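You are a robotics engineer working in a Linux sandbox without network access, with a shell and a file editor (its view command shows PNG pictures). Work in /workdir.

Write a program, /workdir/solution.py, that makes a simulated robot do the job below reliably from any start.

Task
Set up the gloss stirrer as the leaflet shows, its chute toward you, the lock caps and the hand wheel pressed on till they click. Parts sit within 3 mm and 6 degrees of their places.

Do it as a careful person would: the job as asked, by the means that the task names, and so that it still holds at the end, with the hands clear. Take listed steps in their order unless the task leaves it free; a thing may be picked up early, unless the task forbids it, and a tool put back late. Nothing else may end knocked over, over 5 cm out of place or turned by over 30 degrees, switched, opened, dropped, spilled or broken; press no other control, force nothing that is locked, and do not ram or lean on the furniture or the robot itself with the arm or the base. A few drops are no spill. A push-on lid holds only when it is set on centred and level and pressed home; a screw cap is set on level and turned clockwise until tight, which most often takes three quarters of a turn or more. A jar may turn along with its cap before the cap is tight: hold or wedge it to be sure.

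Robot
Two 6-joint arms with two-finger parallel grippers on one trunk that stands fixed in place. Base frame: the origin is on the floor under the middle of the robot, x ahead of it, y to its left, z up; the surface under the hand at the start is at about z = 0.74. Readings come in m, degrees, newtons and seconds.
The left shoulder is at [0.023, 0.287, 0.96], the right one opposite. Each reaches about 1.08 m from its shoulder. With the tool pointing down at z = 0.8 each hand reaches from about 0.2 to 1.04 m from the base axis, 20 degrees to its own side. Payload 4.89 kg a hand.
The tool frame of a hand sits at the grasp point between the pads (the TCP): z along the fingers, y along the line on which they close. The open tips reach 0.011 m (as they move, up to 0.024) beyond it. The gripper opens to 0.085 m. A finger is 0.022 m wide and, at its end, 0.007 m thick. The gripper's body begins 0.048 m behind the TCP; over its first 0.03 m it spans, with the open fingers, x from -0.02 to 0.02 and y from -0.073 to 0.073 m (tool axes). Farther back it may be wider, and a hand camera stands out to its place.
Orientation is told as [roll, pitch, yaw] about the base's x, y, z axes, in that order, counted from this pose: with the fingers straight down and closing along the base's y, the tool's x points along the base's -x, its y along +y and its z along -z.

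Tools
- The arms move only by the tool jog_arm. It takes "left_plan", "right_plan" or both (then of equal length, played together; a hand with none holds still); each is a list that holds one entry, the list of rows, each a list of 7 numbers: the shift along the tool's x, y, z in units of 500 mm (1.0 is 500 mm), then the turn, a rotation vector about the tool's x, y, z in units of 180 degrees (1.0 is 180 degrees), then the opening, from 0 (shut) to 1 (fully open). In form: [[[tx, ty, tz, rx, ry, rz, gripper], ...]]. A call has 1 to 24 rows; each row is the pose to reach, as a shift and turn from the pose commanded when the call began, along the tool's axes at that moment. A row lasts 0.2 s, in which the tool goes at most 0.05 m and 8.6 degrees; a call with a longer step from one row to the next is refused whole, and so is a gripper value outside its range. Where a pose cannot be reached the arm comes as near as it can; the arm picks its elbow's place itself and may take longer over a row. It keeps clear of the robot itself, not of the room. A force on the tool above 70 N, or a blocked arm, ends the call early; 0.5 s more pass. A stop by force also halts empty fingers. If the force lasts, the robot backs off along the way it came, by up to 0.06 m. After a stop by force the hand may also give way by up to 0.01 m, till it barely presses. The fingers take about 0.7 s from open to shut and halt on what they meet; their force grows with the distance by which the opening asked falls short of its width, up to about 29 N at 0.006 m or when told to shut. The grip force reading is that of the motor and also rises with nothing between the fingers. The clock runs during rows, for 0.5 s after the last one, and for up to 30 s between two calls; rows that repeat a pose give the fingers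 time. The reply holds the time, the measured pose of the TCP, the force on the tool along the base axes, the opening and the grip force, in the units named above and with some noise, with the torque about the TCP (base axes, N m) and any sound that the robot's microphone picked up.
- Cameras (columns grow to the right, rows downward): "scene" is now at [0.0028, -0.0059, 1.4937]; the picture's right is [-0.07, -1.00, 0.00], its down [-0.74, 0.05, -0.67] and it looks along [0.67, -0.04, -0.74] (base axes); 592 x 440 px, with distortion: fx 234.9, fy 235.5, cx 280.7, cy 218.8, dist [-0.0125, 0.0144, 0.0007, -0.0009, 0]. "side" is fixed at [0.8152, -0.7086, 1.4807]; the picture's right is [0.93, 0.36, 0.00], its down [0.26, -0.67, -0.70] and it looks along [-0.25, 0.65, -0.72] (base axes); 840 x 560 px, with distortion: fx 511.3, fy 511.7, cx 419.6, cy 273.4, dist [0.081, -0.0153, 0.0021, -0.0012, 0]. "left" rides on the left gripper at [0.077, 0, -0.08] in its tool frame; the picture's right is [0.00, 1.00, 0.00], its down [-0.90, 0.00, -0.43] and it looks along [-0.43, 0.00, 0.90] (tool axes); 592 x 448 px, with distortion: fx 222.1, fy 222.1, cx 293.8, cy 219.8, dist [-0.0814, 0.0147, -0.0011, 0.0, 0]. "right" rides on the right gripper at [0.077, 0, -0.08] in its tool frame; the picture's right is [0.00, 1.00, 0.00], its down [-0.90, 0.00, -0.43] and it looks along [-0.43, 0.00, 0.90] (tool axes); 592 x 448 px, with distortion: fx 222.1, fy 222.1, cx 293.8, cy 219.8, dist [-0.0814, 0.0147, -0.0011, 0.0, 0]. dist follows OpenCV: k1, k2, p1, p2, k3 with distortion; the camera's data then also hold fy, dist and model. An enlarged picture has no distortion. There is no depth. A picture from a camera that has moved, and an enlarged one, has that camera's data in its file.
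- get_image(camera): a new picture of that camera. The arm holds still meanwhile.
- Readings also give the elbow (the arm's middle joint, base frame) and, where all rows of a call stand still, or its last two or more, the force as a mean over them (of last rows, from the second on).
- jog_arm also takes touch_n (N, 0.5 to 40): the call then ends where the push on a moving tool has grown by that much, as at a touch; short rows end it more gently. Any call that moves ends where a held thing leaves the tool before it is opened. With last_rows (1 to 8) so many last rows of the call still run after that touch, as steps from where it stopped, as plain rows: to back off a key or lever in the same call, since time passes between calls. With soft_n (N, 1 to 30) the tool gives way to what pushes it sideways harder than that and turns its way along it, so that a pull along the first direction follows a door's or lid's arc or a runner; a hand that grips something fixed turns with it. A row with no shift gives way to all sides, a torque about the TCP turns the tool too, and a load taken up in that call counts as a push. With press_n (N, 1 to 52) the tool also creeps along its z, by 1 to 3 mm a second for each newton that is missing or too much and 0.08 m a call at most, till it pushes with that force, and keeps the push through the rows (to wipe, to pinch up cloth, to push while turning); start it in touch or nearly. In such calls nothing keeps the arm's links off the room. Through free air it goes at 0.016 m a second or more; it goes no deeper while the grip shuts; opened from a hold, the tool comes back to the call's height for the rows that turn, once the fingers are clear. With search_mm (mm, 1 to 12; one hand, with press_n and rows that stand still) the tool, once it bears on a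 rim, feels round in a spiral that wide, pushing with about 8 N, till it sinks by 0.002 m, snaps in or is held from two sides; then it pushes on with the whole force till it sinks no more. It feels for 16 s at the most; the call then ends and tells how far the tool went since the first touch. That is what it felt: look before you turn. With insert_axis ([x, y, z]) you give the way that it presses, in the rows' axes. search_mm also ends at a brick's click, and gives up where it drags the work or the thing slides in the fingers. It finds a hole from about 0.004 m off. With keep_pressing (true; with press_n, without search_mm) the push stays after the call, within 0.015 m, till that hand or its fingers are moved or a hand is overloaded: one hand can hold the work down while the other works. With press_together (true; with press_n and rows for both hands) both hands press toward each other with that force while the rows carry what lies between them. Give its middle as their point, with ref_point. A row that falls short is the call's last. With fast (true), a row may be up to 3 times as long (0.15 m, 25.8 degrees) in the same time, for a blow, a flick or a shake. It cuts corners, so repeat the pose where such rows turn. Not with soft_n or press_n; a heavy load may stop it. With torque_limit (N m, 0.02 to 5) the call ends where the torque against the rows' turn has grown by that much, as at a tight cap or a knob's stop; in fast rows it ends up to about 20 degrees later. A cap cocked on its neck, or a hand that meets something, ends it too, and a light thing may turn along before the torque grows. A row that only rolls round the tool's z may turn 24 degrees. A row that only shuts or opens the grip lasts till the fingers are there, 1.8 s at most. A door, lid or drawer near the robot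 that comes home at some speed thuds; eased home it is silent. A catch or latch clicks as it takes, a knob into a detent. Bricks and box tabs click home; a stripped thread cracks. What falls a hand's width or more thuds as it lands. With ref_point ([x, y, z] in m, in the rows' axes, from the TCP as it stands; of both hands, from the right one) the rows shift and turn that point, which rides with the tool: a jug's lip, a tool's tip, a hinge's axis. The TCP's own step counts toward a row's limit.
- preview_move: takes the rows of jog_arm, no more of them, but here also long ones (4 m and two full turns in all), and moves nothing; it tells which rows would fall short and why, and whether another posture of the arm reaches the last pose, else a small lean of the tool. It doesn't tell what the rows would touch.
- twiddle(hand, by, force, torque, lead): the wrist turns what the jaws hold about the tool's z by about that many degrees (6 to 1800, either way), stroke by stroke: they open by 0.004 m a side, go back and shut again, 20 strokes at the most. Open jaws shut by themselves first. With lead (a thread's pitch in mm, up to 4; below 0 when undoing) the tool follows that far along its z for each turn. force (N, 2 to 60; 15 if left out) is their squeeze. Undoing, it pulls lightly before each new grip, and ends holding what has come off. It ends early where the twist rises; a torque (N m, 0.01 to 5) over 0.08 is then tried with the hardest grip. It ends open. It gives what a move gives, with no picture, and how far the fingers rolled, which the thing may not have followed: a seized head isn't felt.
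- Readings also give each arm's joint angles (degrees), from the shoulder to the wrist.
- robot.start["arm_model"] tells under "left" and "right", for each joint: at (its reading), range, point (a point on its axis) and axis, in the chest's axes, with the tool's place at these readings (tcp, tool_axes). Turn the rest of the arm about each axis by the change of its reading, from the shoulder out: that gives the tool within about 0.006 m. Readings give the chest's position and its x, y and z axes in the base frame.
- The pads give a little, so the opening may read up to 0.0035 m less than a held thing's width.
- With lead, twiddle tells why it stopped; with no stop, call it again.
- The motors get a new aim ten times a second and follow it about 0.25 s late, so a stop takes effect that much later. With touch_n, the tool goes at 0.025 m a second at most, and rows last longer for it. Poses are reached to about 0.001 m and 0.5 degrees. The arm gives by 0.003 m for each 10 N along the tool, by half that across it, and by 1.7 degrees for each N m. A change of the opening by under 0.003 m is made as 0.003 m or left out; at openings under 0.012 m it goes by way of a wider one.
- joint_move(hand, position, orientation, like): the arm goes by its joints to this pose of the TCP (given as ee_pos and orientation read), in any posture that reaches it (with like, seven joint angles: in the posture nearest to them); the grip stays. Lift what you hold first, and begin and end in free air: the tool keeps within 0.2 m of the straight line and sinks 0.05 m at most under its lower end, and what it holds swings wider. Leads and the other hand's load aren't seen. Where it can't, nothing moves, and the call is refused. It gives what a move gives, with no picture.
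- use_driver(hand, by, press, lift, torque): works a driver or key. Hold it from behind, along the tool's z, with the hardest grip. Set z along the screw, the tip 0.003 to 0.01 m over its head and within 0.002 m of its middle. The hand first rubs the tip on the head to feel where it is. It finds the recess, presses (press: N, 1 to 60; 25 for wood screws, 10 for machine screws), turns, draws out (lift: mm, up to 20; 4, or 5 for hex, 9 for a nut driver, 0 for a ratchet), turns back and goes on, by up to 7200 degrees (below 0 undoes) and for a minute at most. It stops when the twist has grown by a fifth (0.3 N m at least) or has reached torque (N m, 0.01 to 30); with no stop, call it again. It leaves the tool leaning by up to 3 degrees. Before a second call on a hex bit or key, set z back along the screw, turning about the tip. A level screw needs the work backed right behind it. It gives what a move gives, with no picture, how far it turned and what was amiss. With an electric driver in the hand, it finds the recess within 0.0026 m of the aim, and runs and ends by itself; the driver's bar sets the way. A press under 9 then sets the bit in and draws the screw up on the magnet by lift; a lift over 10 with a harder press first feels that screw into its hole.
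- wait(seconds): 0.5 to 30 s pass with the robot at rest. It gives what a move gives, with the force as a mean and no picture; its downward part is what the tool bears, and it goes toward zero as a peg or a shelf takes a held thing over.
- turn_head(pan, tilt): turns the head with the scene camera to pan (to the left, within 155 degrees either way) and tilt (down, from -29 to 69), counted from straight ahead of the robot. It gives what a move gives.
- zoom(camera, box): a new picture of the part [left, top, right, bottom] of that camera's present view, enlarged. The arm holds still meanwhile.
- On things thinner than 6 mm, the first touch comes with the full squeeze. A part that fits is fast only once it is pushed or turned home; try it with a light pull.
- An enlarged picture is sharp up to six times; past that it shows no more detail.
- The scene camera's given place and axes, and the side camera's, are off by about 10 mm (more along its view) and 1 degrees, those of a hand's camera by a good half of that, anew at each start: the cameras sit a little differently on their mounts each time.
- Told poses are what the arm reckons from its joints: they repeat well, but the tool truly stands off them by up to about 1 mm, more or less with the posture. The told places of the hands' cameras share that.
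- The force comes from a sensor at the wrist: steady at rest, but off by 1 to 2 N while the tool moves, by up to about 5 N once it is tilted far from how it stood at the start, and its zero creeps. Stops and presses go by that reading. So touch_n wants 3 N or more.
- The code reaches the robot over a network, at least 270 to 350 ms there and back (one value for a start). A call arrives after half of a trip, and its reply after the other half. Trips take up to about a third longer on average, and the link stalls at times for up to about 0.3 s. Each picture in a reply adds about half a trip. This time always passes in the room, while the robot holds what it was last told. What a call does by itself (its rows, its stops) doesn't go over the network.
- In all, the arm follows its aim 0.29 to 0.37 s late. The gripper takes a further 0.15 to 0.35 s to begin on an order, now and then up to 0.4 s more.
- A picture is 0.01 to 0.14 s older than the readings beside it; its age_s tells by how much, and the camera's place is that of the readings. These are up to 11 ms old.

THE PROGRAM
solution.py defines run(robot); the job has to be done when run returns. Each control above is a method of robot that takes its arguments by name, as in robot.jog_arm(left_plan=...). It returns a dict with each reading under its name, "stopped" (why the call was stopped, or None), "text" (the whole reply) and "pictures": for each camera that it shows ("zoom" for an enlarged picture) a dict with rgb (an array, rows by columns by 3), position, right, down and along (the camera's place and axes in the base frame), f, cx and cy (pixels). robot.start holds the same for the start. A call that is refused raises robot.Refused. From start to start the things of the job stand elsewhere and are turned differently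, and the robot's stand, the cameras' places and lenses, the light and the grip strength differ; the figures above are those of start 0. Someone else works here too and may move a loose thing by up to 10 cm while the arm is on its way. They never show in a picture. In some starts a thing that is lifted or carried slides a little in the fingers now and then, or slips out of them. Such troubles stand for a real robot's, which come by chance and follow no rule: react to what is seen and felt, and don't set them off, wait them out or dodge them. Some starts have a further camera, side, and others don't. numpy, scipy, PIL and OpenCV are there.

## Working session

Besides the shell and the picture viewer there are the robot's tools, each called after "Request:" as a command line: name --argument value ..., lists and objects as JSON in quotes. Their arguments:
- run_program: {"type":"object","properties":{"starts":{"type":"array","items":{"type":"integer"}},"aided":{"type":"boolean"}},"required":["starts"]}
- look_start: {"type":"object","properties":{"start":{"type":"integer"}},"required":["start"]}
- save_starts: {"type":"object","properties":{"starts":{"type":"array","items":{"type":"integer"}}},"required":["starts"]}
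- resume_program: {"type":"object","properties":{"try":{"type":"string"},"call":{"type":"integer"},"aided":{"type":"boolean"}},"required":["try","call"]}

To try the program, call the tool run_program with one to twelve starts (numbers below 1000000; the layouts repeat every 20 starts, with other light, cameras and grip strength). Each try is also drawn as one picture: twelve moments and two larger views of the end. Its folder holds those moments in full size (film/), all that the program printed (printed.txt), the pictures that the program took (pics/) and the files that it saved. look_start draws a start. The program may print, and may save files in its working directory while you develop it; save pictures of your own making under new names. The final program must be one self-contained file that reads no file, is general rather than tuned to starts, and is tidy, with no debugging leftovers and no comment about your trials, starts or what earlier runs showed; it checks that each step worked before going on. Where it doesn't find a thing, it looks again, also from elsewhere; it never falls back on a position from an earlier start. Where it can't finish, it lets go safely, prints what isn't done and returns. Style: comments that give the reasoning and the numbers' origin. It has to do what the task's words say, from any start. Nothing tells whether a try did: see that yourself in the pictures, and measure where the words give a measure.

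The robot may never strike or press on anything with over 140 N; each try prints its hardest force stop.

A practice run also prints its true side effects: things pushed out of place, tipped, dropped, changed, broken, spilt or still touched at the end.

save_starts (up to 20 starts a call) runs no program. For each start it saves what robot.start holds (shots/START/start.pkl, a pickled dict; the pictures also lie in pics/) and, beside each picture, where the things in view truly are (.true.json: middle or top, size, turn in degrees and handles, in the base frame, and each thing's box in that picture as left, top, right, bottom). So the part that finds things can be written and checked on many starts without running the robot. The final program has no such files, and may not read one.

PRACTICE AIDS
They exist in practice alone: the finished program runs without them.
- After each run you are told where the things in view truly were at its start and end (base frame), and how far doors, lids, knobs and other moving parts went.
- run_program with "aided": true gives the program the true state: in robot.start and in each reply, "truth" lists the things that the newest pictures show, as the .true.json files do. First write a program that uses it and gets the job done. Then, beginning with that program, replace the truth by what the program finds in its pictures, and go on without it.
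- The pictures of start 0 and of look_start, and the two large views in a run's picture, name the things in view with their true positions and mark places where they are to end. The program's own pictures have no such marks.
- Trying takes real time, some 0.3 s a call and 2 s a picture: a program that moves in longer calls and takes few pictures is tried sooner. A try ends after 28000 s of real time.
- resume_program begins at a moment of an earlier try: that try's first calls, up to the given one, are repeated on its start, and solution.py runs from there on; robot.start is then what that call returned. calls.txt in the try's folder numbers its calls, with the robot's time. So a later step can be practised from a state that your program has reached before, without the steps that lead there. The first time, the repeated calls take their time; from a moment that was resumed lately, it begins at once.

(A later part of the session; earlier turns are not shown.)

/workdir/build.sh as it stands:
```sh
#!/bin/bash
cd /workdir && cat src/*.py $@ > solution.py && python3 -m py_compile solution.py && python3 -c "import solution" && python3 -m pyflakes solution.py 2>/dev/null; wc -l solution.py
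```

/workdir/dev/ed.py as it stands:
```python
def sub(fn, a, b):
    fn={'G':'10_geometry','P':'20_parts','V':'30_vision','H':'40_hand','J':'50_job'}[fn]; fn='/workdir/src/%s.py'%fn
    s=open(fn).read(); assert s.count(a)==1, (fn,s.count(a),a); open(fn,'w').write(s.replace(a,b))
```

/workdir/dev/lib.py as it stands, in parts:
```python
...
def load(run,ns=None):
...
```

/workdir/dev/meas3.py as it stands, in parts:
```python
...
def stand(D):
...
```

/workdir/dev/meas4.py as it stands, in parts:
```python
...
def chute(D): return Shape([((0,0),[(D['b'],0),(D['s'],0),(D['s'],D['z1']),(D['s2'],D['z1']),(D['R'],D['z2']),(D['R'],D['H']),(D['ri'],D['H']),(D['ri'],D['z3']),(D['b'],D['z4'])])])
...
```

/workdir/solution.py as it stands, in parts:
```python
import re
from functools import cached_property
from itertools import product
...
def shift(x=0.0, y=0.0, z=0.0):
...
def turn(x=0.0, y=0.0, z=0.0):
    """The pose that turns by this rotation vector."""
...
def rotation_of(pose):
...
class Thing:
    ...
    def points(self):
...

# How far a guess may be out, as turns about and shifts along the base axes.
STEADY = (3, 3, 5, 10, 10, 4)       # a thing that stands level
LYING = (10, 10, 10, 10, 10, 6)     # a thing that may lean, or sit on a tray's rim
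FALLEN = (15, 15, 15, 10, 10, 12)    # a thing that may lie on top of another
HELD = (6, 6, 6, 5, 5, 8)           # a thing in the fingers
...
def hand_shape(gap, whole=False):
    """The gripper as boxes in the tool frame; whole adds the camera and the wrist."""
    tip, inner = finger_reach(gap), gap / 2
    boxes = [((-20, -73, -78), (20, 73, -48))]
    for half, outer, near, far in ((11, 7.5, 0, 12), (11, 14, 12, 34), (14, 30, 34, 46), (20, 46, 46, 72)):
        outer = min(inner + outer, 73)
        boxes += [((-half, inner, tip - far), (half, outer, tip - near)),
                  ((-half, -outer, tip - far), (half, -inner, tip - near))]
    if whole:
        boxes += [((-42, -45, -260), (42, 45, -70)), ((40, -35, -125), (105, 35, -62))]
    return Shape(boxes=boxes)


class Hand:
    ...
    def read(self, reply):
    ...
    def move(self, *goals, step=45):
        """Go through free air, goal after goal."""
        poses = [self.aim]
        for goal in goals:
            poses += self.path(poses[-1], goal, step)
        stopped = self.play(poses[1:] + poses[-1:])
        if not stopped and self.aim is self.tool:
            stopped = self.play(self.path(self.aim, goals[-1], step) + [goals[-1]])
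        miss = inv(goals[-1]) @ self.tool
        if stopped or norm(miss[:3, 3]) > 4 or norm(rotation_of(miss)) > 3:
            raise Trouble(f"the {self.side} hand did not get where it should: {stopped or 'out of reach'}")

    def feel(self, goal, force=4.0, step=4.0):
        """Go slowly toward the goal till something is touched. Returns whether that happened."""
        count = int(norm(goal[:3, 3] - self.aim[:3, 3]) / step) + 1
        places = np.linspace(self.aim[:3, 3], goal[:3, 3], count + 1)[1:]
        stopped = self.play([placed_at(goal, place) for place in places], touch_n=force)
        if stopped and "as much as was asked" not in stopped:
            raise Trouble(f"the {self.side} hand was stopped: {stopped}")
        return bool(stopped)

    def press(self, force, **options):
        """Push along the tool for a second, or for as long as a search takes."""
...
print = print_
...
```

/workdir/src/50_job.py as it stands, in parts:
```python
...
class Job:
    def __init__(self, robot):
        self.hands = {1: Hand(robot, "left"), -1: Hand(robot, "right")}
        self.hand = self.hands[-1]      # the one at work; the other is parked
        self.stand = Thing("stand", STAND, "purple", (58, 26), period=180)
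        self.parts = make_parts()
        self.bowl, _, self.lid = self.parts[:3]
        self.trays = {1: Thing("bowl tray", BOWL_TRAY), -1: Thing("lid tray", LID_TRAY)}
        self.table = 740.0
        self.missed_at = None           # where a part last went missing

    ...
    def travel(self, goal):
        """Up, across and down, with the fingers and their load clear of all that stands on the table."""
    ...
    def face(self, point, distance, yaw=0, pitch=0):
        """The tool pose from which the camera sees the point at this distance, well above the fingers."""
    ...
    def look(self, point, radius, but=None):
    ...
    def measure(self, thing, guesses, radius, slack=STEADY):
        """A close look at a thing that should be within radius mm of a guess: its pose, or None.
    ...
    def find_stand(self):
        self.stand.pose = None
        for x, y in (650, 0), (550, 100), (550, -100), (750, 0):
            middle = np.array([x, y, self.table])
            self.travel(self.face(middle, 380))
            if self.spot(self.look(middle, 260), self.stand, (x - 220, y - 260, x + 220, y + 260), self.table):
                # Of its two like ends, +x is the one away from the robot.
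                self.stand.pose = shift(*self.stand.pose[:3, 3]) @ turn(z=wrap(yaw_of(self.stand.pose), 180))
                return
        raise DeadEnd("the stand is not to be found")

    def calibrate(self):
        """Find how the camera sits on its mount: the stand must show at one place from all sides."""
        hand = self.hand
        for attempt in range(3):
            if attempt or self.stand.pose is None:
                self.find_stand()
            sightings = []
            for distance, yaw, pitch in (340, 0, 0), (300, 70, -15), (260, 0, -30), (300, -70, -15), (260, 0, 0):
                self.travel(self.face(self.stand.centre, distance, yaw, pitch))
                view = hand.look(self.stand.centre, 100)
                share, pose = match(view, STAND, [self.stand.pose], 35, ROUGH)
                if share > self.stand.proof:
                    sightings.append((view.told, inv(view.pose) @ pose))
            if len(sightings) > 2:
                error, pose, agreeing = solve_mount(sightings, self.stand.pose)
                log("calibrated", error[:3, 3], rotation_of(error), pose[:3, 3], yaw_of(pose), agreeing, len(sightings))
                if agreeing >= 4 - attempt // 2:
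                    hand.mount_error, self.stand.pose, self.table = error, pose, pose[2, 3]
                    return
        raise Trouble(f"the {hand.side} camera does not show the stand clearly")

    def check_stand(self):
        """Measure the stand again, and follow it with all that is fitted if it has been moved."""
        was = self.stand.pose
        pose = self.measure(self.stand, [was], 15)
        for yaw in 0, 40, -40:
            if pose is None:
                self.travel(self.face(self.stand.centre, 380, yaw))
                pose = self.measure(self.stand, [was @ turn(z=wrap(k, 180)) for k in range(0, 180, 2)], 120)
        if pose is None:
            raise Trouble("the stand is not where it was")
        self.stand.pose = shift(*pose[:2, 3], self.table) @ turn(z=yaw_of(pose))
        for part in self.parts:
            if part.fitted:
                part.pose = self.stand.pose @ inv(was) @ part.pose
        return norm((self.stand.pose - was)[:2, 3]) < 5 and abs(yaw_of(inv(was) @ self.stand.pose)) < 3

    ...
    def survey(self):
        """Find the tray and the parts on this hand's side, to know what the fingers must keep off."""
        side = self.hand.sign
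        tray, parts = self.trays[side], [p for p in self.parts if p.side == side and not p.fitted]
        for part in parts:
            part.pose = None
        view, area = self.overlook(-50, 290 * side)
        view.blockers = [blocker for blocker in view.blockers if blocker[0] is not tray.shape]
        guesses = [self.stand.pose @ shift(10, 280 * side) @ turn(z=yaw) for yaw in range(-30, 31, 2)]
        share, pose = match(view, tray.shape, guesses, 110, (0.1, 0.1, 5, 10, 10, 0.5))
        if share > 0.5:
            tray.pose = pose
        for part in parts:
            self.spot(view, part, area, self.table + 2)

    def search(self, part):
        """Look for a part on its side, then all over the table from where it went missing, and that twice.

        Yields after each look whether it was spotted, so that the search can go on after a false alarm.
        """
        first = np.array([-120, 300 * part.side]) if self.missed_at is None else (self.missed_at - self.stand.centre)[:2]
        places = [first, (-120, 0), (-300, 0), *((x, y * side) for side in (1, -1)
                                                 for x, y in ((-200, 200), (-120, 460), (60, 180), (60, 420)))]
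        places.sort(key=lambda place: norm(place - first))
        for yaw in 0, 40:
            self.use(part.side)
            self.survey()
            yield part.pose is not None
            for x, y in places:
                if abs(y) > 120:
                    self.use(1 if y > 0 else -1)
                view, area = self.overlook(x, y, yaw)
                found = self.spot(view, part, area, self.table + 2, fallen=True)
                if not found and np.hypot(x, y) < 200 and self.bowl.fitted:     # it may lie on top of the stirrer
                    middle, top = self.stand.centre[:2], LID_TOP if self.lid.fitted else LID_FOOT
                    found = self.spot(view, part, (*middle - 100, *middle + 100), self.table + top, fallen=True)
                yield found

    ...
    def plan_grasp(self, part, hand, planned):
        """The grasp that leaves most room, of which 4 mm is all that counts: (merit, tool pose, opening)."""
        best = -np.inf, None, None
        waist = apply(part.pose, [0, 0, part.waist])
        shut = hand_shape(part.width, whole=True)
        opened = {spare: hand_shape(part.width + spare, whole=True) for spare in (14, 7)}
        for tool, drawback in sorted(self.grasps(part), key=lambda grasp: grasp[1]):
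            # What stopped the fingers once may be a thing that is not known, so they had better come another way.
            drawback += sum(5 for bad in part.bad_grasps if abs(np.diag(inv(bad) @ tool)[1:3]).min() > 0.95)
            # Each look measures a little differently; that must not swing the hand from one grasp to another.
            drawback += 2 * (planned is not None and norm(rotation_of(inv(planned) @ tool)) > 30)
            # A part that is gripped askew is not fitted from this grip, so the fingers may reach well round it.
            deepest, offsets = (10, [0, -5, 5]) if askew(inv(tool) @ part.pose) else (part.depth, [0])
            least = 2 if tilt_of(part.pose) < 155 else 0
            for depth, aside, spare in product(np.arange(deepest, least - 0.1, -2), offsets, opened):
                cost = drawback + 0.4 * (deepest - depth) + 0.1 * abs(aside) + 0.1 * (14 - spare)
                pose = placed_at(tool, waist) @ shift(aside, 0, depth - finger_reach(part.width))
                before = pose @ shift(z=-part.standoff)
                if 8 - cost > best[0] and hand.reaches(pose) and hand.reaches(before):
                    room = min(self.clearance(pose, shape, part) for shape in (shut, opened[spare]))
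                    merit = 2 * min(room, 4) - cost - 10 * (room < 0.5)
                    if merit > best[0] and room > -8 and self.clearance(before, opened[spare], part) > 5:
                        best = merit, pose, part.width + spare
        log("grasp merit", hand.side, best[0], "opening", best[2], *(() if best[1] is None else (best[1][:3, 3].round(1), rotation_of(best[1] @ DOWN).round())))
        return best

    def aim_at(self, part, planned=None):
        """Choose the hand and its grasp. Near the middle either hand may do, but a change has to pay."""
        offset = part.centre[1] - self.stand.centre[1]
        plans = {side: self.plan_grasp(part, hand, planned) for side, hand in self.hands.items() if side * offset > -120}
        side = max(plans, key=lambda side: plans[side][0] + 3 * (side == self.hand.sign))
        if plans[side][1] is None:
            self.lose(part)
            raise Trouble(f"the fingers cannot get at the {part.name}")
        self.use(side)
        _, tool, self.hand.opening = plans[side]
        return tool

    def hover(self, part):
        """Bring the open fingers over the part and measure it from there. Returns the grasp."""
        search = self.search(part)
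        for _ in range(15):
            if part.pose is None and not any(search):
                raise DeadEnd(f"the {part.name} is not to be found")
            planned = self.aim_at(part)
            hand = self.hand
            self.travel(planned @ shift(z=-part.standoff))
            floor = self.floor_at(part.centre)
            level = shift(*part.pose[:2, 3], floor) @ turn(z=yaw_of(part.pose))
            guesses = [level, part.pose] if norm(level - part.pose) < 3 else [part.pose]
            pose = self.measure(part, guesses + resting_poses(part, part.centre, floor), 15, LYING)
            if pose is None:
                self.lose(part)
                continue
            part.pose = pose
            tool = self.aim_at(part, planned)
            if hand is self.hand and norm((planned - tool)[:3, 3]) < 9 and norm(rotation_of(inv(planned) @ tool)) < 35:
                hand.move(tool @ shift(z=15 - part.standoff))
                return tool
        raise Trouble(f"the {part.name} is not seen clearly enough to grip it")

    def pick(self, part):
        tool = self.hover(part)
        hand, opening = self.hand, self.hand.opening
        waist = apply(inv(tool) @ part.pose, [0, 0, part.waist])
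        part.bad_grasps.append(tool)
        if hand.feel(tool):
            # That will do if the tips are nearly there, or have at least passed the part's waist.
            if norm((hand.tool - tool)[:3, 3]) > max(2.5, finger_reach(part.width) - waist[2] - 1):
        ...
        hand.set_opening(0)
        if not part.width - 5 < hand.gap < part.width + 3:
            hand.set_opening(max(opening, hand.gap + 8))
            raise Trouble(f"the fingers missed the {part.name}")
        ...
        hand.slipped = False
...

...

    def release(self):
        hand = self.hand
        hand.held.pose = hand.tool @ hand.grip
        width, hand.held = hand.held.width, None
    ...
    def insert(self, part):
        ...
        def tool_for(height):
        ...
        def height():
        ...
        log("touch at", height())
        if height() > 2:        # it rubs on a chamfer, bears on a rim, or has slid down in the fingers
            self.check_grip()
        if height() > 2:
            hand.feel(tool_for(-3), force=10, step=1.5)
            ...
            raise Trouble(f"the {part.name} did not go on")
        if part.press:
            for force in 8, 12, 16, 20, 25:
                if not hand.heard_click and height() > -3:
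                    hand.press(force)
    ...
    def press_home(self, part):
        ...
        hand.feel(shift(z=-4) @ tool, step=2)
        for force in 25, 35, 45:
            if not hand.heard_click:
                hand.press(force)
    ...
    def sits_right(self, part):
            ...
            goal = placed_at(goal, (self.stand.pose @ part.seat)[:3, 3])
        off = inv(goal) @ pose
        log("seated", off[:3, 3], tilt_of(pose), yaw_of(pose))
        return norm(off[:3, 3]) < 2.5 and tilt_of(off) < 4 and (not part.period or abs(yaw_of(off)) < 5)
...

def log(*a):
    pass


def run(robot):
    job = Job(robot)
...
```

```bash
cd /workdir && cp -r src /tmp/src_v4 && cat > /tmp/e4.py <<'E'
import re
exec(open('/workdir/dev/ed.py').read())
sub('G', '''import re
from functools''', '''"""Set up the gloss stirrer as its leaflet shows.

The leaflet's order is: stand, bowl, paddle, lid, two lock caps, bushing, hand wheel, chute.

The parts fit each other within a millimetre, while the cameras' told places are out by several.
So each hand first calibrates its camera on the stand. Things are then found by fitting models of
their edges to enlarged pictures. Each part is measured from close above before it is gripped, and
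again in the fingers; the same camera measures its seat, so the remaining errors mostly cancel.
The part goes down by feel, is pressed till it clicks if it is a cap or the wheel, and is looked at
on its seat. One that has been moved or has fallen is searched for, stood up and taken again.

Lengths are in mm, angles in degrees and forces in N. A pose is a 4 x 4 matrix, in the base frame
unless another is named.
"""

import re
from functools''')
s=open('/workdir/src/50_job.py').read()
s=s.replace('''def log(*a):
    pass


''','')
s=re.sub(r'\n +log\(.*\)(?=\n)','',s)
open('/workdir/src/50_job.py','w').write(s)

sub('J', '''        self.table = 740.0
''', '''        self.table = 740.0              # as the task gives it, till the stand is measured
''')
sub('J', '''        first = np.array([-120, 300 * part.side]) if self.missed_at is None else (self.missed_at - self.stand.centre)[:2]
        places = [first, (-120, 0), (-300, 0), *((x, y * side) for side in (1, -1)
                                                 for x, y in ((-200, 200), (-120, 460), (60, 180), (60, 420)))]
''', '''        first = np.array([-120, 300 * part.side]) if self.missed_at is None else self.missed_at - self.stand.centre
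        # A look takes in about 400 mm, so these overlap well: what is hidden in one shows in the next.
        places = [first[:2], (-120, 0), (-300, 0), *((x, y * side) for side in (1, -1)
                                                     for x, y in ((-200, 200), (-120, 460), (60, 180), (60, 420)))]
''')
sub('J','places.sort(key=lambda place: norm(place - first))','places.sort(key=lambda place: norm(place - first[:2]))')
sub('J', '''        plans = {side: self.plan_grasp(part, hand, planned) for side, hand in self.hands.items() if side * offset > -120}''',
'''        plans = {side: self.plan_grasp(part, self.hands[side], planned) for side in (1, -1) if side * offset > -120}''')
sub('J', '''        for x, y in (650, 0), (550, 100), (550, -100), (750, 0):
''', '''        for x, y in (650, 0), (550, 100), (550, -100), (750, 0):       # these looks cover what both hands reach
''')
sub('J', '''        """Find how the camera sits on its mount: the stand must show at one place from all sides."""''',
'''        """Find how the camera sits on its mount: the stand must show at one place from all sides.

        Changing the yaw lays bare the mount's sideways error, the pitch its error along the tool,
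        and the distance tells a shift from a turn.
        """''')
sub('J', '''        """Measure the stand again, and follow it with all that is fitted if it has been moved."""''',
'''        """Measure the stand again and follow it with all that is fitted. Returns whether it stood still."""''')
sub('J', '''            if pose is None:
                self.travel(self.face(self.stand.centre, 380, yaw))
                pose = self.measure(self.stand, [was @''', '''            if pose is None:        # someone may have moved it by up to 100 mm
                self.travel(self.face(self.stand.centre, 380, yaw))
                pose = self.measure(self.stand, [was @''')
sub('J', '''        guesses = [self.stand.pose @ shift(10, 280 * side)''', '''        # The tray lies beside the stand: their half widths and a gap of some 55 mm make 280.
        guesses = [self.stand.pose @ shift(10, 280 * side)''')
sub('J', '''        """The grasp that leaves most room, of which 4 mm is all that counts: (merit, tool pose, opening)."""''',
'''        """The grasp that leaves most room, of which 4 mm is all that counts: (merit, tool pose, opening).

        Each mm of room earns 2 points; a shallower grip, a narrower opening and the grasp's own drawback
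        cost points. Where nothing fits, an overlap is tried last, since the fingers go down by feel.
        """''')
sub('J', '''            if hand is self.hand and norm((planned - tool)[:3, 3]) < 9 and norm(rotation_of(inv(planned) @ tool)) < 35:
''', '''            change = inv(planned) @ tool        # if it is large, the part is measured again from the new place
            if hand is self.hand and norm(change[:3, 3]) < 9 and norm(rotation_of(change)) < 35:
''')
sub('J', '''    def pick(self, part):
''', '''    def pick(self, part):
        """Grip the part and lift it off, going down by feel in case it has been moved since the last look."""
''')
sub('J', '''        if not part.width - 5 < hand.gap < part.width + 3:
''', '''        if not part.width - 5 < hand.gap < part.width + 3:      # the pads give by up to 3.5 mm
''')
sub('J', '''    def release(self):
''', '''    def release(self):
        """Open just enough to let go, since other parts stand close, and draw back."""
''')
sub('J', '''        if height() > 2:
            hand.feel(tool_for(-3), force=10, step=1.5)
''', '''        if height() > 2:        # a chamfer guides it in under a firmer push
            hand.feel(tool_for(-3), force=10, step=1.5)
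''')
sub('J', '''        if height() > 2:
            hand.press(10, search_mm=3)
''', '''        if height() > 2:        # it is still on a rim: feel round for the opening
            hand.press(10, search_mm=3)
''')
sub('J', '''        if part.press:
            for force in 8, 12, 16, 20, 25:
''', '''        if part.press:      # push fits take 6 N or more; pressing no harder than need be spares the grip
            for force in 8, 12, 16, 20, 25:
''')
sub('J', '''        for force in 25, 35, 45:
''', '''        for force in 25, 35, 45:        # past the 30 N that the stiffest push fit takes
''')
sub('J', '''        off = inv(goal) @ pose
        return''', '''        off = inv(goal) @ pose      # the task allows 3 mm and 6 degrees; we leave some of that for our own error
        return''')
sub('H', '''    def feel(self, goal, force=4.0, step=4.0):
        """Go slowly toward the goal till something is touched. Returns whether that happened."""''',
'''    def feel(self, goal, force=4.0, step=4.0):
        """Go slowly toward the goal till something is touched. Returns whether that happened.

        The force sensor is out by up to 2 N on the move, so 4 N is about the lightest sure touch.
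        """''')
sub('H', '''        """Go through free air, goal after goal."""''', '''        """Go through free air, goal after goal, by up to step mm a row (the robot allows 50)."""''')
sub('H', '''    """The gripper as boxes in the tool frame; whole adds the camera and the wrist."""''',
'''    """The gripper as boxes in the tool frame, after its given sizes; whole adds the camera and the wrist."""''')
sub('V', '''# How far a guess may be out, as turns about and shifts along the base axes.
STEADY = (3, 3, 5, 10, 10, 4)       # a thing that stands level
LYING = (10, 10, 10, 10, 10, 6)     # a thing that may lean, or sit on a tray's rim
FALLEN = (15, 15, 15, 10, 10, 12)    # a thing''', '''# How far a guess may be out, as turns about and shifts along the base axes.
STEADY = (3, 3, 5, 10, 10, 4)       # a thing that stands level
LYING = (10, 10, 10, 10, 10, 6)     # a thing that may lean, or sit on a tray's rim
FALLEN = (15, 15, 15, 10, 10, 12)   # a thing''')
E
python3 /tmp/e4.py && ./build.sh && awk 'length>120{print FILENAME": "FNR": "length}' solution.py; grep -n -i -E "log\(|debug|trial|start [0-9]|earlier run" solution.py; python3 - <<'E'
import ast
src=open('/workdir/solution.py').read(); t=ast.parse(src)
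defs=[n.name for n in ast.walk(t) if isinstance(n,(ast.FunctionDef,ast.ClassDef))]+[x.id for n in t.body if isinstance(n,ast.Assign) for x in n.targets if isinstance(x,ast.Name)]
used={n.id for n in ast.walk(t) if isinstance(n,ast.Name) and isinstance(n.ctx,ast.Load)}|{n.attr for n in ast.walk(t) if isinstance(n,ast.Attribute) and isinstance(n.ctx,ast.Load)}
print('unused',[d for d in defs if d not in used], [n.attr for n in ast.walk(t) if isinstance(n,ast.Attribute) and isinstance(n.ctx,ast.Store) and n.attr not in used])
import builtins
stored={n.id for n in ast.walk(t) if isinstance(n,ast.Name) and isinstance(n.ctx,ast.Store)}|{a.arg for n in ast.walk(t) if isinstance(n,ast.arguments) for a in n.args+n.kwonlyargs+[x for x in (n.vararg,n.kwarg) if x]}|set(defs)|{(a.asname or a.name) for n in ast.walk(t) if isinstance(n,(ast.Import,ast.ImportFrom)) for a in n.names}|{n.name for n in ast.walk(t) if isinstance(n,ast.ExceptHandler)}
print('undefined',{n.id for n in ast.walk(t) if isinstance(n,ast.Name)}-stored-set(dir(builtins)))
E
```

```text
1432 solution.py
605:        return np.log(total) * (1 if colour == "white" else -1)
unused ['run'] []
undefined set()
```

```bash
cd /workdir && ls shots | tr '\n' ' '; ls shots/0 shots/0/pics; python3 - <<'E'
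import json,glob,cv2,numpy as np
ims=[]
for s in range(20):
    fs=sorted(glob.glob(f'/workdir/shots/{s}/pics/*scene.true.json'))
    if not fs: continue
    T=json.load(open(fs[0])); T=T if isinstance(T,list) else T.get('things',T)
    im=cv2.imread(fs[0].replace('.true.json','.png'))
    L=[t for t in T if 'leaflet' in t['name']]
    if L:
        k=[k for k in L[0] if 'box' in k][0]; l,t,r,b=map(int,L[0][k])
        c=cv2.resize(im[max(t,0):b,max(l,0):r],(360,240),interpolation=cv2.INTER_CUBIC)
    else: c=np.zeros((240,360,3),np.uint8)
    cv2.putText(c,str(s),(2,20),0,0.7,(0,255,255),2); ims.append(c)
while len(ims)%5: ims.append(np.zeros_like(ims[0]))
cv2.imwrite('/tmp/a.png',np.vstack([np.hstack(ims[i:i+5]) for i in range(0,len(ims),5)]))
E
```

```text
0 1 10 11 12 13 14 15 16 17 18 19 2 3 4 5 6 7 8 9 shots/0:
pics
start.pkl

shots/0/pics:
000_left.json
000_left.png
000_left.true.json
000_right.json
000_right.png
000_right.true.json
000_scene.json
000_scene.png
000_scene.true.json
000_side.json
000_side.png
000_side.true.json
```

View /tmp/a.png

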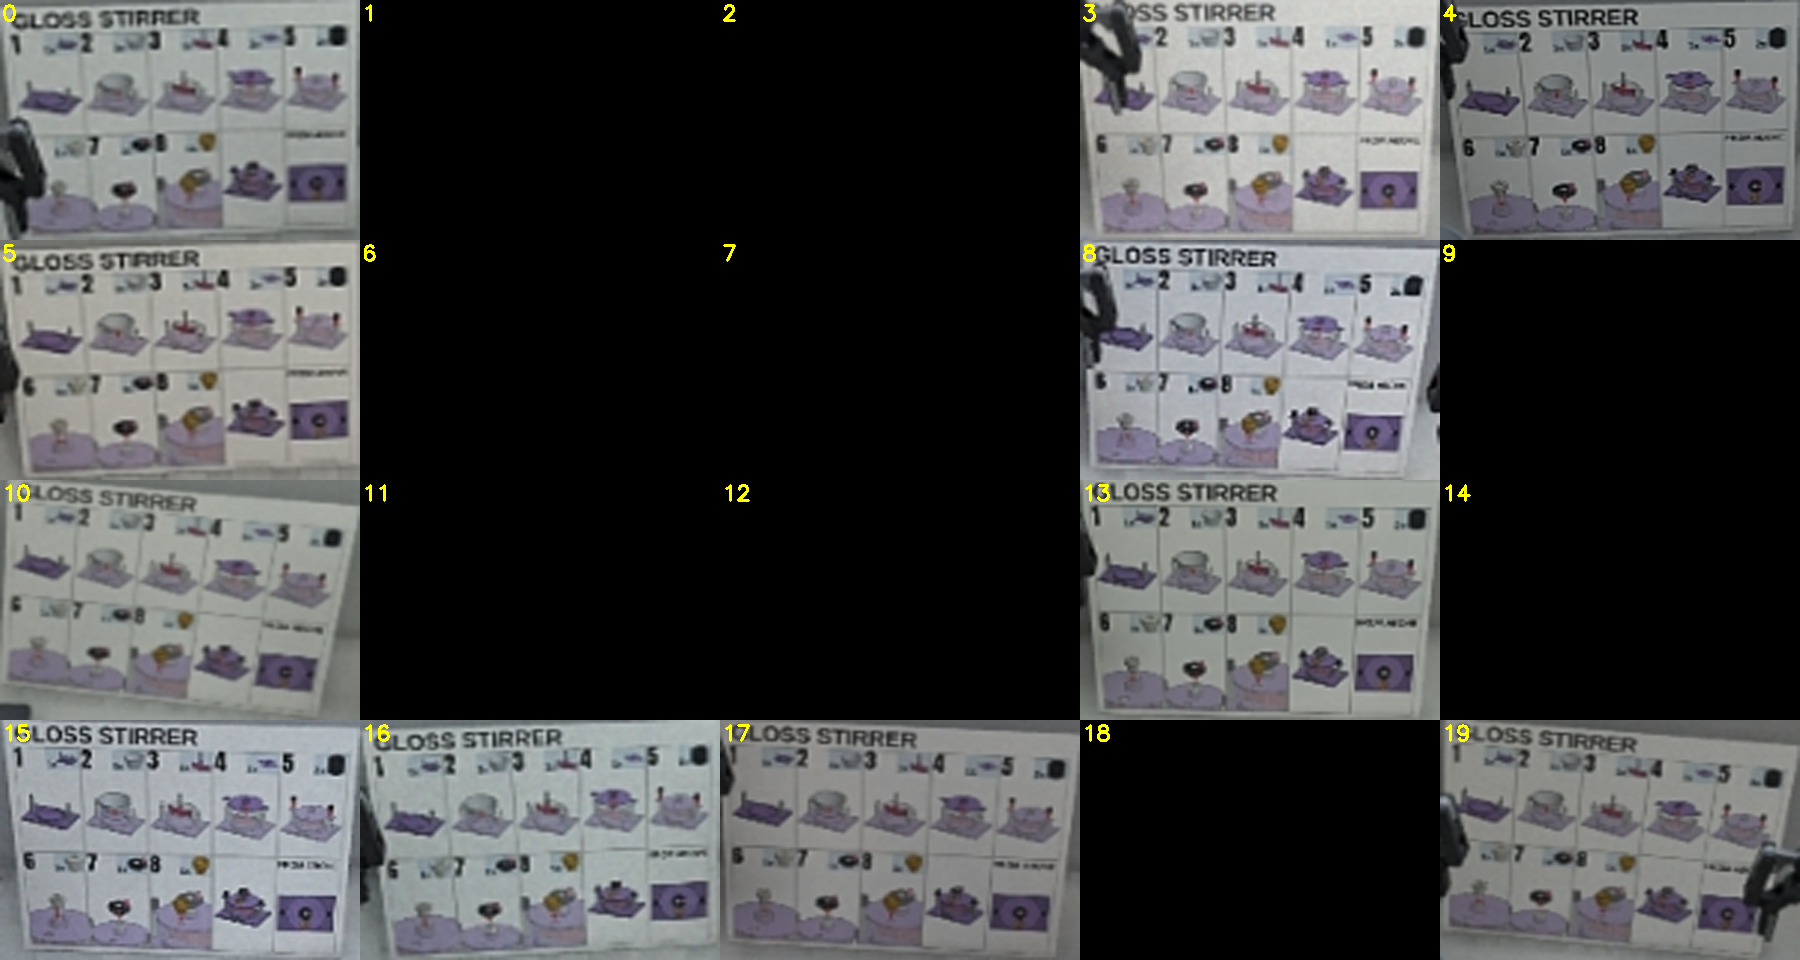

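```bash
cd /workdir && python3 - <<'E'
import json,glob,cv2,numpy as np
st={1:(638,60),2:(638,10),6:(688,-90),7:(738,-40),9:(688,10),11:(588,10),12:(688,-40),14:(638,-40),18:(688,60)}
ims=[]
for s,(x,y) in st.items():
    J=json.load(open(f'shots/{s}/pics/000_scene.json')); im=cv2.imread(f'shots/{s}/pics/000_scene.png')
    d=np.array([x+293,y+10,873])/1000-J['position']; z=d@J['along']
    u,v=J['f']*(d@J['right'])/z+J['cx'],J['f']*(d@J['down'])/z+J['cy']
    c=cv2.resize(cv2.getRectSubPix(im,(140,92),(u,v)),(420,276),interpolation=cv2.INTER_CUBIC)
    cv2.putText(c,str(s),(2,20),0,0.7,(0,255,255),2); ims.append(c)
cv2.imwrite('/tmp/a.png',np.vstack([np.hstack(ims[i:i+3]) for i in range(0,9,3)]))
E
tail -5 solution.py; grep -c "development" solution.py
```

```text
    except Trouble as trouble:
        print(f"Giving up, as {trouble}.")
    job.leave()
    undone = [part.name for part in job.parts if not part.fitted]
    print("Not fitted: " + ", ".join(undone) + "." if undone else "The stirrer is set up.")
0
```

View /tmp/a.png

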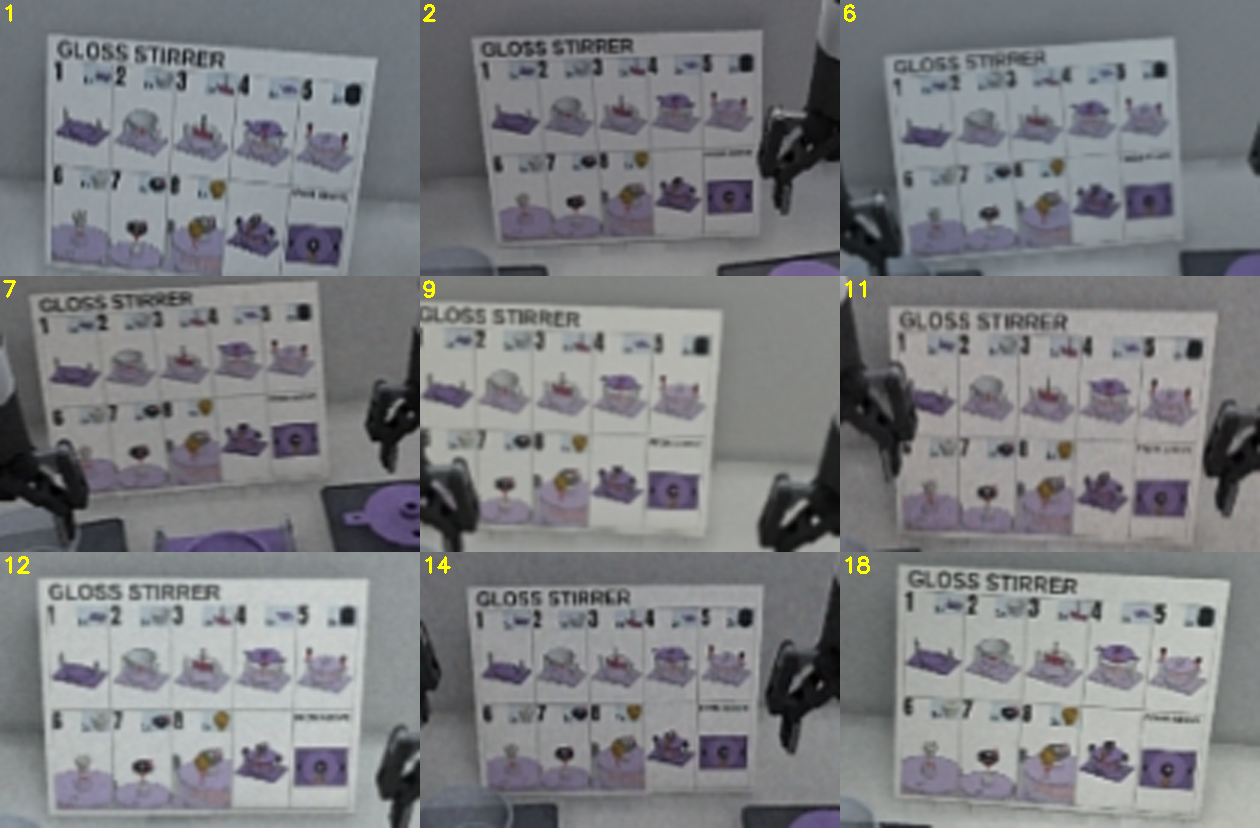

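Request:
run_program --starts '[1000,1021,1042,1063,1084,1105,1126,1147,1168,1189]'

```text
start 1000: the program ran to its end; ended at 492 s after 209 calls; force stops 0; side effects: none; picture: runs/022_start1000/film.png
truly, at the start (base frame, m): stirrer bowl middle [0.774, 0.276, 0.777], turned -88.0 degrees; stirring paddle middle [0.641, 0.231, 0.795], turned -88.0 degrees; stirrer lid middle [0.755, -0.309, 0.757], turned -92.0 degrees; shaft bushing middle [0.627, -0.326, 0.754], turned -92.0 degrees; glitter chute middle [0.601, 0.313, 0.759], turned 93.0 degrees; lock cap middle [0.602, -0.39, 0.754], turned -92.0 degrees; lock cap middle [0.654, -0.391, 0.754], turned -92.0 degrees; hand wheel middle [0.511, -0.21, 0.76], turned 57.0 degrees; bowl tray middle [0.724, 0.274, 0.751], turned -88.0 degrees; stirrer lid tray middle [0.703, -0.308, 0.746], turned -92.0 degrees; dishtowel middle [0.724, 0.576, 0.759], its own corners [[0.697, 0.661, 0.743], [0.618, 0.503, 0.743], [0.812, 0.485, 0.743], [0.76, 0.712, 0.743]], 31% lying open; stirrer stand middle [0.688, -0.04, 0.789], turned -90.0 degrees
truly, at the end (base frame, m): stirrer bowl middle [0.688, -0.039, 0.787], turned -88.0 degrees; stirring paddle middle [0.688, -0.039, 0.809], turned -90.0 degrees; stirrer lid middle [0.688, -0.04, 0.827], turned -90.0 degrees; shaft bushing middle [0.688, -0.039, 0.838], turned -90.0 degrees; glitter chute middle [0.644, -0.04, 0.832], turned 93.0 degrees; lock cap middle [0.688, -0.123, 0.835], turned -92.0 degrees; lock cap middle [0.688, 0.043, 0.835], turned -92.0 degrees; hand wheel middle [0.688, -0.039, 0.869], turned -90.0 degrees; dishtowel middle [0.724, 0.576, 0.759], its own corners [[0.697, 0.661, 0.743], [0.618, 0.503, 0.743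], [0.812, 0.485, 0.743], [0.76, 0.712, 0.743]], 31% lying open; stirrer lid tray middle [0.703, -0.308, 0.746], turned -92.0 degrees
The stirrer is set up.

start 1021: the program ran to its end; ended at 539 s after 219 calls; force stops 0; side effects: none; picture: runs/022_start1021/film.png
truly, at the start (base frame, m): stirrer bowl middle [0.666, 0.318, 0.777], turned -91.0 degrees; stirring paddle middle [0.531, 0.281, 0.795], turned -91.0 degrees; stirrer lid middle [0.715, -0.217, 0.757], turned -89.0 degrees; shaft bushing middle [0.589, -0.239, 0.754], turned -89.0 degrees; glitter chute middle [0.569, 0.467, 0.755], turned -16.0 degrees; lock cap middle [0.567, -0.304, 0.754], turned -89.0 degrees; lock cap middle [0.619, -0.303, 0.754], turned -89.0 degrees; hand wheel middle [0.443, -0.109, 0.76], turned 102.0 degrees; bowl tray middle [0.616, 0.319, 0.751], turned -91.0 degrees; stirrer lid tray middle [0.663, -0.218, 0.746], turned -89.0 degrees; stirrer stand middle [0.638, 0.06, 0.789], turned -90.0 degrees
truly, at the end (base frame, m): stirrer bowl middle [0.639, 0.059, 0.787], turned -91.0 degrees; stirring paddle middle [0.639, 0.059, 0.809], turned -96.0 degrees; stirrer lid middle [0.638, 0.06, 0.827], turned -90.0 degrees; shaft bushing middle [0.639, 0.059, 0.838], turned -72.0 degrees; glitter chute middle [0.594, 0.059, 0.832], turned -85.0 degrees; lock cap middle [0.638, -0.023, 0.835], turned -89.0 degrees; lock cap middle [0.638, 0.143, 0.835], turned -89.0 degrees; hand wheel middle [0.639, 0.059, 0.869], turned -90.0 degrees; bowl tray middle [0.616, 0.319, 0.751], turned -91.0 degrees; dishtowel middle [0.674, 0.676, 0.759], its own corners [[0.647, 0.761, 0.743], [0.568, 0.603, 0.743], [0.762, 0.585, 0.743], [0.71, 0.812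, 0.743]], 31% lying open; stirrer lid tray middle [0.663, -0.218, 0.746], turned -89.0 degrees
Trying again, as the right hand did not get where it should: stopped in row 5 (right hand): the held thing left the tool; the commanded pose is now the measured one.
The stirrer is set up.

start 1042: the program ran to its end; ended at 552 s after 236 calls; force stops 0; side effects: none; picture: runs/022_start1042/film.png
truly, at the start (base frame, m): stirrer bowl middle [0.718, 0.265, 0.777], turned -91.0 degrees; stirring paddle middle [0.582, 0.227, 0.795], turned -91.0 degrees; stirrer lid middle [0.715, -0.252, 0.757], turned -84.0 degrees; shaft bushing middle [0.591, -0.286, 0.754], turned -84.0 degrees; glitter chute middle [0.553, 0.335, 0.757], turned 70.0 degrees; lock cap middle [0.575, -0.353, 0.754], turned -84.0 degrees; lock cap middle [0.627, -0.347, 0.754], turned -84.0 degrees; hand wheel middle [0.427, -0.145, 0.76], turned 71.0 degrees; stirrer lid tray middle [0.663, -0.258, 0.746], turned -84.0 degrees; bowl tray middle [0.668, 0.265, 0.751], turned -91.0 degrees; stirrer stand middle [0.638, 0.01, 0.789], turned -90.0 degrees
truly, at the end (base frame, m): stirrer bowl middle [0.639, 0.01, 0.787], turned -94.0 degrees; stirring paddle middle [0.639, 0.011, 0.809], turned -90.0 degrees; stirrer lid middle [0.638, 0.01, 0.827], turned -90.0 degrees; shaft bushing middle [0.638, 0.011, 0.838], turned -82.0 degrees; glitter chute middle [0.594, 0.01, 0.832], turned 139.0 degrees; lock cap middle [0.638, -0.073, 0.835], turned -82.0 degrees; lock cap middle [0.638, 0.093, 0.835], turned -80.0 degrees; hand wheel middle [0.639, 0.011, 0.869], turned -90.0 degrees; dishtowel middle [0.674, 0.626, 0.759], its own corners [[0.647, 0.711, 0.743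], [0.568, 0.553, 0.743], [0.762, 0.535, 0.743], [0.71, 0.762, 0.743]], 31% lying open; bowl tray middle [0.668, 0.265, 0.751], turned -91.0 degrees; stirrer lid tray middle [0.663, -0.258, 0.746], turned -84.0 degrees
The stirrer is set up.

start 1063: the program ran to its end; ended at 507 s after 221 calls; force stops 0; side effects: none; picture: runs/022_start1063/film.png
truly, at the start (base frame, m): stirrer bowl middle [0.676, 0.255, 0.777], turned -93.0 degrees; stirring paddle middle [0.539, 0.222, 0.795], turned -93.0 degrees; stirrer lid middle [0.655, -0.305, 0.757], turned -94.0 degrees; shaft bushing middle [0.527, -0.316, 0.754], turned -94.0 degrees; glitter chute middle [0.49, 0.211, 0.767], turned -112.0 degrees; lock cap middle [0.5, -0.379, 0.754], turned -94.0 degrees; lock cap middle [0.552, -0.383, 0.754], turned -94.0 degrees; hand wheel middle [0.46, -0.118, 0.76], turned -43.0 degrees; stirrer lid tray middle [0.603, -0.301, 0.746], turned -94.0 degrees; bowl tray middle [0.626, 0.258, 0.751], turned -93.0 degrees; stirrer stand middle [0.588, 0.01, 0.789], turned -90.0 degrees; stirrer leaflet middle [0.888, 0.016, 0.873], turned -92.0 degrees
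truly, at the end (base frame, m): stirrer bowl middle [0.589, 0.01, 0.787], turned -93.0 degrees; stirring paddle middle [0.59, 0.01, 0.809], turned -90.0 degrees; stirrer lid middle [0.589, 0.01, 0.827], turned -90.0 degrees; shaft bushing middle [0.589, 0.01, 0.838], turned -90.0 degrees; glitter chute middle [0.545, 0.01, 0.832], turned -112.0 degrees; lock cap middle [0.588, -0.073, 0.835], turned -95.0 degrees; lock cap middle [0.588, 0.093, 0.835], turned -95.0 degrees; hand wheel middle [0.59, 0.01, 0.869], turned -90.0 degrees; stirrer lid tray middle [0.603, -0.301, 0.746], turned -94.0 degrees; dishtowel middle [0.624, 0.626, 0.759], its own corners [[0.597, 0.711, 0.743], [0.518, 0.553, 0.743], [0.712, 0.535, 0.743], [0.66, 0.762, 0.743]], 31% lying open; bowl tray middle [0.626, 0.258, 0.751], turned -93.0 degrees
Trying again, as the fingers met something on the way down to the hand wheel.
The stirrer is set up.

start 1084: the program ran to its end; ended at 498 s after 206 calls; force stops 0; side effects: none; picture: runs/022_start1084/film.png
truly, at the start (base frame, m): stirrer bowl middle [0.724, 0.3, 0.777], turned -87.0 degrees; stirring paddle middle [0.591, 0.254, 0.795], turned -87.0 degrees; stirrer lid middle [0.704, -0.262, 0.757], turned -89.0 degrees; shaft bushing middle [0.578, -0.283, 0.754], turned -89.0 degrees; glitter chute middle [0.699, 0.191, 0.759], turned -25.0 degrees; lock cap middle [0.556, -0.348, 0.754], turned -89.0 degrees; lock cap middle [0.608, -0.348, 0.754], turned -89.0 degrees; hand wheel middle [0.436, -0.194, 0.76], turned 117.0 degrees; bowl tray middle [0.674, 0.298, 0.751], turned -87.0 degrees; stirrer lid tray middle [0.652, -0.262, 0.746], turned -89.0 degrees; stirrer stand middle [0.638, 0.01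, 0.789], turned -90.0 degrees; dishtowel middle [0.674, 0.626, 0.759], its own corners [[0.647, 0.711, 0.743], [0.567, 0.553, 0.743], [0.762, 0.535, 0.743], [0.71, 0.762, 0.743]], 31% lying open
truly, at the end (base frame, m): stirrer bowl middle [0.639, 0.01, 0.787], turned -87.0 degrees; stirring paddle middle [0.639, 0.01, 0.809], turned -90.0 degrees; stirrer lid middle [0.639, 0.01, 0.827], turned -90.0 degrees; shaft bushing middle [0.639, 0.01, 0.838], turned -90.0 degrees; glitter chute middle [0.595, 0.01, 0.832], turned -24.0 degrees; lock cap middle [0.638, -0.073, 0.835], turned -89.0 degrees; lock cap middle [0.638, 0.093, 0.835], turned -89.0 degrees; hand wheel middle [0.639, 0.01, 0.869], turned -91.0 degrees; dishtowel middle [0.674, 0.626, 0.759], its own corners [[0.647, 0.711, 0.743], [0.567, 0.553, 0.743], [0.762, 0.535, 0.743], [0.71, 0.762, 0.743]], 31% lying open; bowl tray middle [0.674, 0.298, 0.751], turned -87.0 degrees; stirrer lid tray middle [0.652, -0.262, 0.746], turned -89.0 degrees
The stirrer is set up.

start 1105: the program ran to its end; ended at 519 s after 230 calls; force stops 0; side effects: none; picture: runs/022_start1105/film.png
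truly, at the start (base frame, m): stirrer bowl middle [0.737, 0.216, 0.777], turned -97.0 degrees; stirring paddle middle [0.598, 0.193, 0.795], turned -97.0 degrees; stirrer lid middle [0.761, -0.361, 0.757], turned -97.0 degrees; shaft bushing middle [0.632, -0.364, 0.754], turned -97.0 degrees; glitter chute middle [0.612, 0.368, 0.757], turned -83.0 degrees; lock cap middle [0.601, -0.426, 0.754], turned -97.0 degrees; lock cap middle [0.653, -0.432, 0.754], turned -97.0 degrees; hand wheel middle [0.608, -0.287, 0.764], turned -122.0 degrees; stirrer lid tray middle [0.709, -0.354, 0.746], turned -97.0 degrees; bowl tray middle [0.687, 0.222, 0.751], turned -97.0 degrees; stirrer stand middle [0.688, -0.04, 0.789], turned -90.0 degrees
truly, at the end (base frame, m): stirrer bowl middle [0.688, -0.04, 0.787], turned -99.0 degrees; stirring paddle middle [0.688, -0.04, 0.809], turned -90.0 degrees; stirrer lid middle [0.688, -0.04, 0.827], turned -90.0 degrees; shaft bushing middle [0.688, -0.04, 0.838], turned -98.0 degrees; glitter chute middle [0.643, -0.041, 0.832], turned -82.0 degrees; lock cap middle [0.688, -0.123, 0.835], turned -75.0 degrees; lock cap middle [0.688, 0.043, 0.835], turned -104.0 degrees; hand wheel middle [0.688, -0.04, 0.869], turned -90.0 degrees; stirrer lid tray middle [0.709, -0.354, 0.746], turned -97.0 degrees; dishtowel middle [0.724, 0.576, 0.759], its own corners [[0.697, 0.661, 0.743], [0.618, 0.503, 0.743], [0.812, 0.485, 0.743], [0.76, 0.712, 0.743]], 31% lying open
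The stirrer is set up.

start 1126: the program ran to its end; ended at 552 s after 233 calls; force stops 0; side effects: none; picture: runs/022_start1126/film.png
truly, at the start (base frame, m): stirrer bowl middle [0.765, 0.161, 0.777], turned -92.0 degrees; stirring paddle middle [0.628, 0.126, 0.795], turned -92.0 degrees; stirrer lid middle [0.754, -0.375, 0.757], turned -96.0 degrees; shaft bushing middle [0.626, -0.382, 0.754], turned -96.0 degrees; glitter chute middle [0.683, 0.356, 0.755], turned 18.0 degrees; lock cap middle [0.597, -0.445, 0.754], turned -96.0 degrees; lock cap middle [0.649, -0.45, 0.754], turned -96.0 degrees; hand wheel middle [0.613, -0.289, 0.764], turned 52.0 degrees; stirrer lid tray middle [0.703, -0.37, 0.746], turned -96.0 degrees; stirrer stand middle [0.688, -0.09, 0.789], turned -90.0 degrees; bowl tray middle [0.715, 0.163, 0.751], turned -92.0 degrees
truly, at the end (base frame, m): stirrer bowl middle [0.689, -0.09, 0.787], turned -92.0 degrees; stirring paddle middle [0.69, -0.09, 0.809], turned -90.0 degrees; stirrer lid middle [0.689, -0.09, 0.827], turned -90.0 degrees; shaft bushing middle [0.689, -0.09, 0.838], turned -91.0 degrees; glitter chute middle [0.644, -0.09, 0.832], turned 139.0 degrees; lock cap middle [0.688, -0.173, 0.835], turned -97.0 degrees; lock cap middle [0.688, -0.007, 0.835], turned -96.0 degrees; hand wheel middle [0.69, -0.09, 0.869], turned -88.0 degrees; dishtowel middle [0.724, 0.526, 0.759], its own corners [[0.697, 0.611, 0.743], [0.618, 0.453, 0.743], [0.812, 0.435, 0.743], [0.76, 0.662, 0.743]], 31% lying open; stirrer lid tray middle [0.703, -0.37, 0.746], turned -96.0 degrees
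The stirrer is set up.

start 1147: the program ran to its end; ended at 517 s after 215 calls; force stops 0; side effects: none; picture: runs/022_start1147/film.png
truly, at the start (base frame, m): stirrer bowl middle [0.769, 0.219, 0.777], turned -84.0 degrees; stirring paddle middle [0.639, 0.165, 0.795], turned -84.0 degrees; stirrer lid middle [0.811, -0.322, 0.757], turned -91.0 degrees; shaft bushing middle [0.683, -0.34, 0.754], turned -91.0 degrees; glitter chute middle [0.701, 0.352, 0.753], turned -111.0 degrees; lock cap middle [0.659, -0.405, 0.754], turned -91.0 degrees; lock cap middle [0.711, -0.406, 0.754], turned -91.0 degrees; hand wheel middle [0.536, -0.14, 0.76], turned 29.0 degrees; stirrer lid tray middle [0.759, -0.321, 0.746], turned -91.0 degrees; bowl tray middle [0.719, 0.214, 0.751], turned -84.0 degrees; stirrer stand middle [0.738, -0.04, 0.789], turned -90.0 degrees
truly, at the end (base frame, m): stirrer bowl middle [0.738, -0.04, 0.787], turned -84.0 degrees; stirring paddle middle [0.739, -0.04, 0.809], turned -90.0 degrees; stirrer lid middle [0.739, -0.04, 0.827], turned -90.0 degrees; shaft bushing middle [0.739, -0.04, 0.838], turned -90.0 degrees; glitter chute middle [0.695, -0.04, 0.832], turned 2.0 degrees; lock cap middle [0.738, -0.123, 0.835], turned -91.0 degrees; lock cap middle [0.738, 0.043, 0.835], turned -91.0 degrees; hand wheel middle [0.739, -0.04, 0.869], turned -91.0 degrees
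The stirrer is set up.

start 1168: the program ran to its end; ended at 481 s after 204 calls; force stops 0; side effects: none; picture: runs/022_start1168/film.png
truly, at the start (base frame, m): stirrer bowl middle [0.614, 0.237, 0.777], turned -94.0 degrees; stirring paddle middle [0.477, 0.206, 0.795], turned -94.0 degrees; stirrer lid middle [0.656, -0.327, 0.757], turned -96.0 degrees; shaft bushing middle [0.528, -0.334, 0.754], turned -96.0 degrees; glitter chute middle [0.573, 0.381, 0.755], turned -19.0 degrees; lock cap middle [0.498, -0.397, 0.754], turned -96.0 degrees; lock cap middle [0.55, -0.402, 0.754], turned -96.0 degrees; hand wheel middle [0.363, -0.233, 0.76], turned 31.0 degrees; stirrer lid tray middle [0.604, -0.322, 0.746], turned -96.0 degrees; bowl tray middle [0.564, 0.24, 0.751], turned -94.0 degrees; stirrer stand middle [0.588, -0.04, 0.789], turned -90.0 degrees; stirrer leaflet middle [0.899, -0.026, 0.873], turned -90.0 degrees
truly, at the end (base frame, m): stirrer bowl middle [0.589, -0.04, 0.787], turned -94.0 degrees; stirring paddle middle [0.589, -0.04, 0.809], turned -90.0 degrees; stirrer lid middle [0.589, -0.04, 0.827], turned -90.0 degrees; shaft bushing middle [0.589, -0.04, 0.838], turned -94.0 degrees; glitter chute middle [0.545, -0.04, 0.832], turned -110.0 degrees; lock cap middle [0.588, -0.123, 0.835], turned -99.0 degrees; lock cap middle [0.588, 0.043, 0.835], turned -96.0 degrees; hand wheel middle [0.589, -0.04, 0.869], turned -90.0 degrees; dishtowel middle [0.624, 0.576, 0.759], its own corners [[0.597, 0.661, 0.743], [0.518, 0.503, 0.743], [0.712, 0.485, 0.743], [0.66, 0.712, 0.743]], 31% lying open; stirrer lid tray middle [0.604, -0.322, 0.746], turned -96.0 degrees; bowl tray middle [0.564, 0.24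, 0.751], turned -94.0 degrees
The stirrer is set up.

start 1189: the program ran to its end; ended at 533 s after 234 calls; force stops 0; side effects: none; picture: runs/022_start1189/film.png
truly, at the start (base frame, m): stirrer bowl middle [0.719, 0.293, 0.777], turned -84.0 degrees; stirring paddle middle [0.589, 0.239, 0.795], turned -84.0 degrees; stirrer lid middle [0.76, -0.26, 0.757], turned -90.0 degrees; shaft bushing middle [0.633, -0.28, 0.754], turned -90.0 degrees; glitter chute middle [0.703, 0.397, 0.757], turned 177.0 degrees; lock cap middle [0.61, -0.345, 0.754], turned -90.0 degrees; lock cap middle [0.662, -0.345, 0.754], turned -90.0 degrees; hand wheel middle [0.486, -0.145, 0.76], turned 58.0 degrees; stirrer lid tray middle [0.708, -0.26, 0.746], turned -90.0 degrees; bowl tray middle [0.67, 0.288, 0.751], turned -84.0 degrees; stirrer stand middle [0.688, 0.01, 0.789], turned -90.0 degrees; stirrer leaflet middle [0.993, 0.1, 0.873], turned -90.0 degrees
truly, at the end (base frame, m): stirrer bowl middle [0.688, 0.01, 0.787], turned -84.0 degrees; stirring paddle middle [0.687, 0.01, 0.809], turned -90.0 degrees; stirrer lid middle [0.688, 0.01, 0.827], turned -90.0 degrees; shaft bushing middle [0.688, 0.01, 0.838], turned -92.0 degrees; glitter chute middle [0.644, 0.011, 0.832], turned 135.0 degrees; lock cap middle [0.688, -0.073, 0.835], turned -102.0 degrees; lock cap middle [0.688, 0.093, 0.835], turned -90.0 degrees; hand wheel middle [0.687, 0.01, 0.869], turned -90.0 degrees; bowl tray middle [0.67, 0.288, 0.751], turned -84.0 degrees; dishtowel middle [0.724, 0.626, 0.759], its own corners [[0.697, 0.711, 0.743], [0.618, 0.553, 0.743], [0.812, 0.535, 0.743], [0.76, 0.762, 0.743]], 31% lying open
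Trying again, as the right hand did not get where it should: stopped in row 6 (right hand): the held thing left the tool; the commanded pose is now the measured one.
The stirrer is set up.
```

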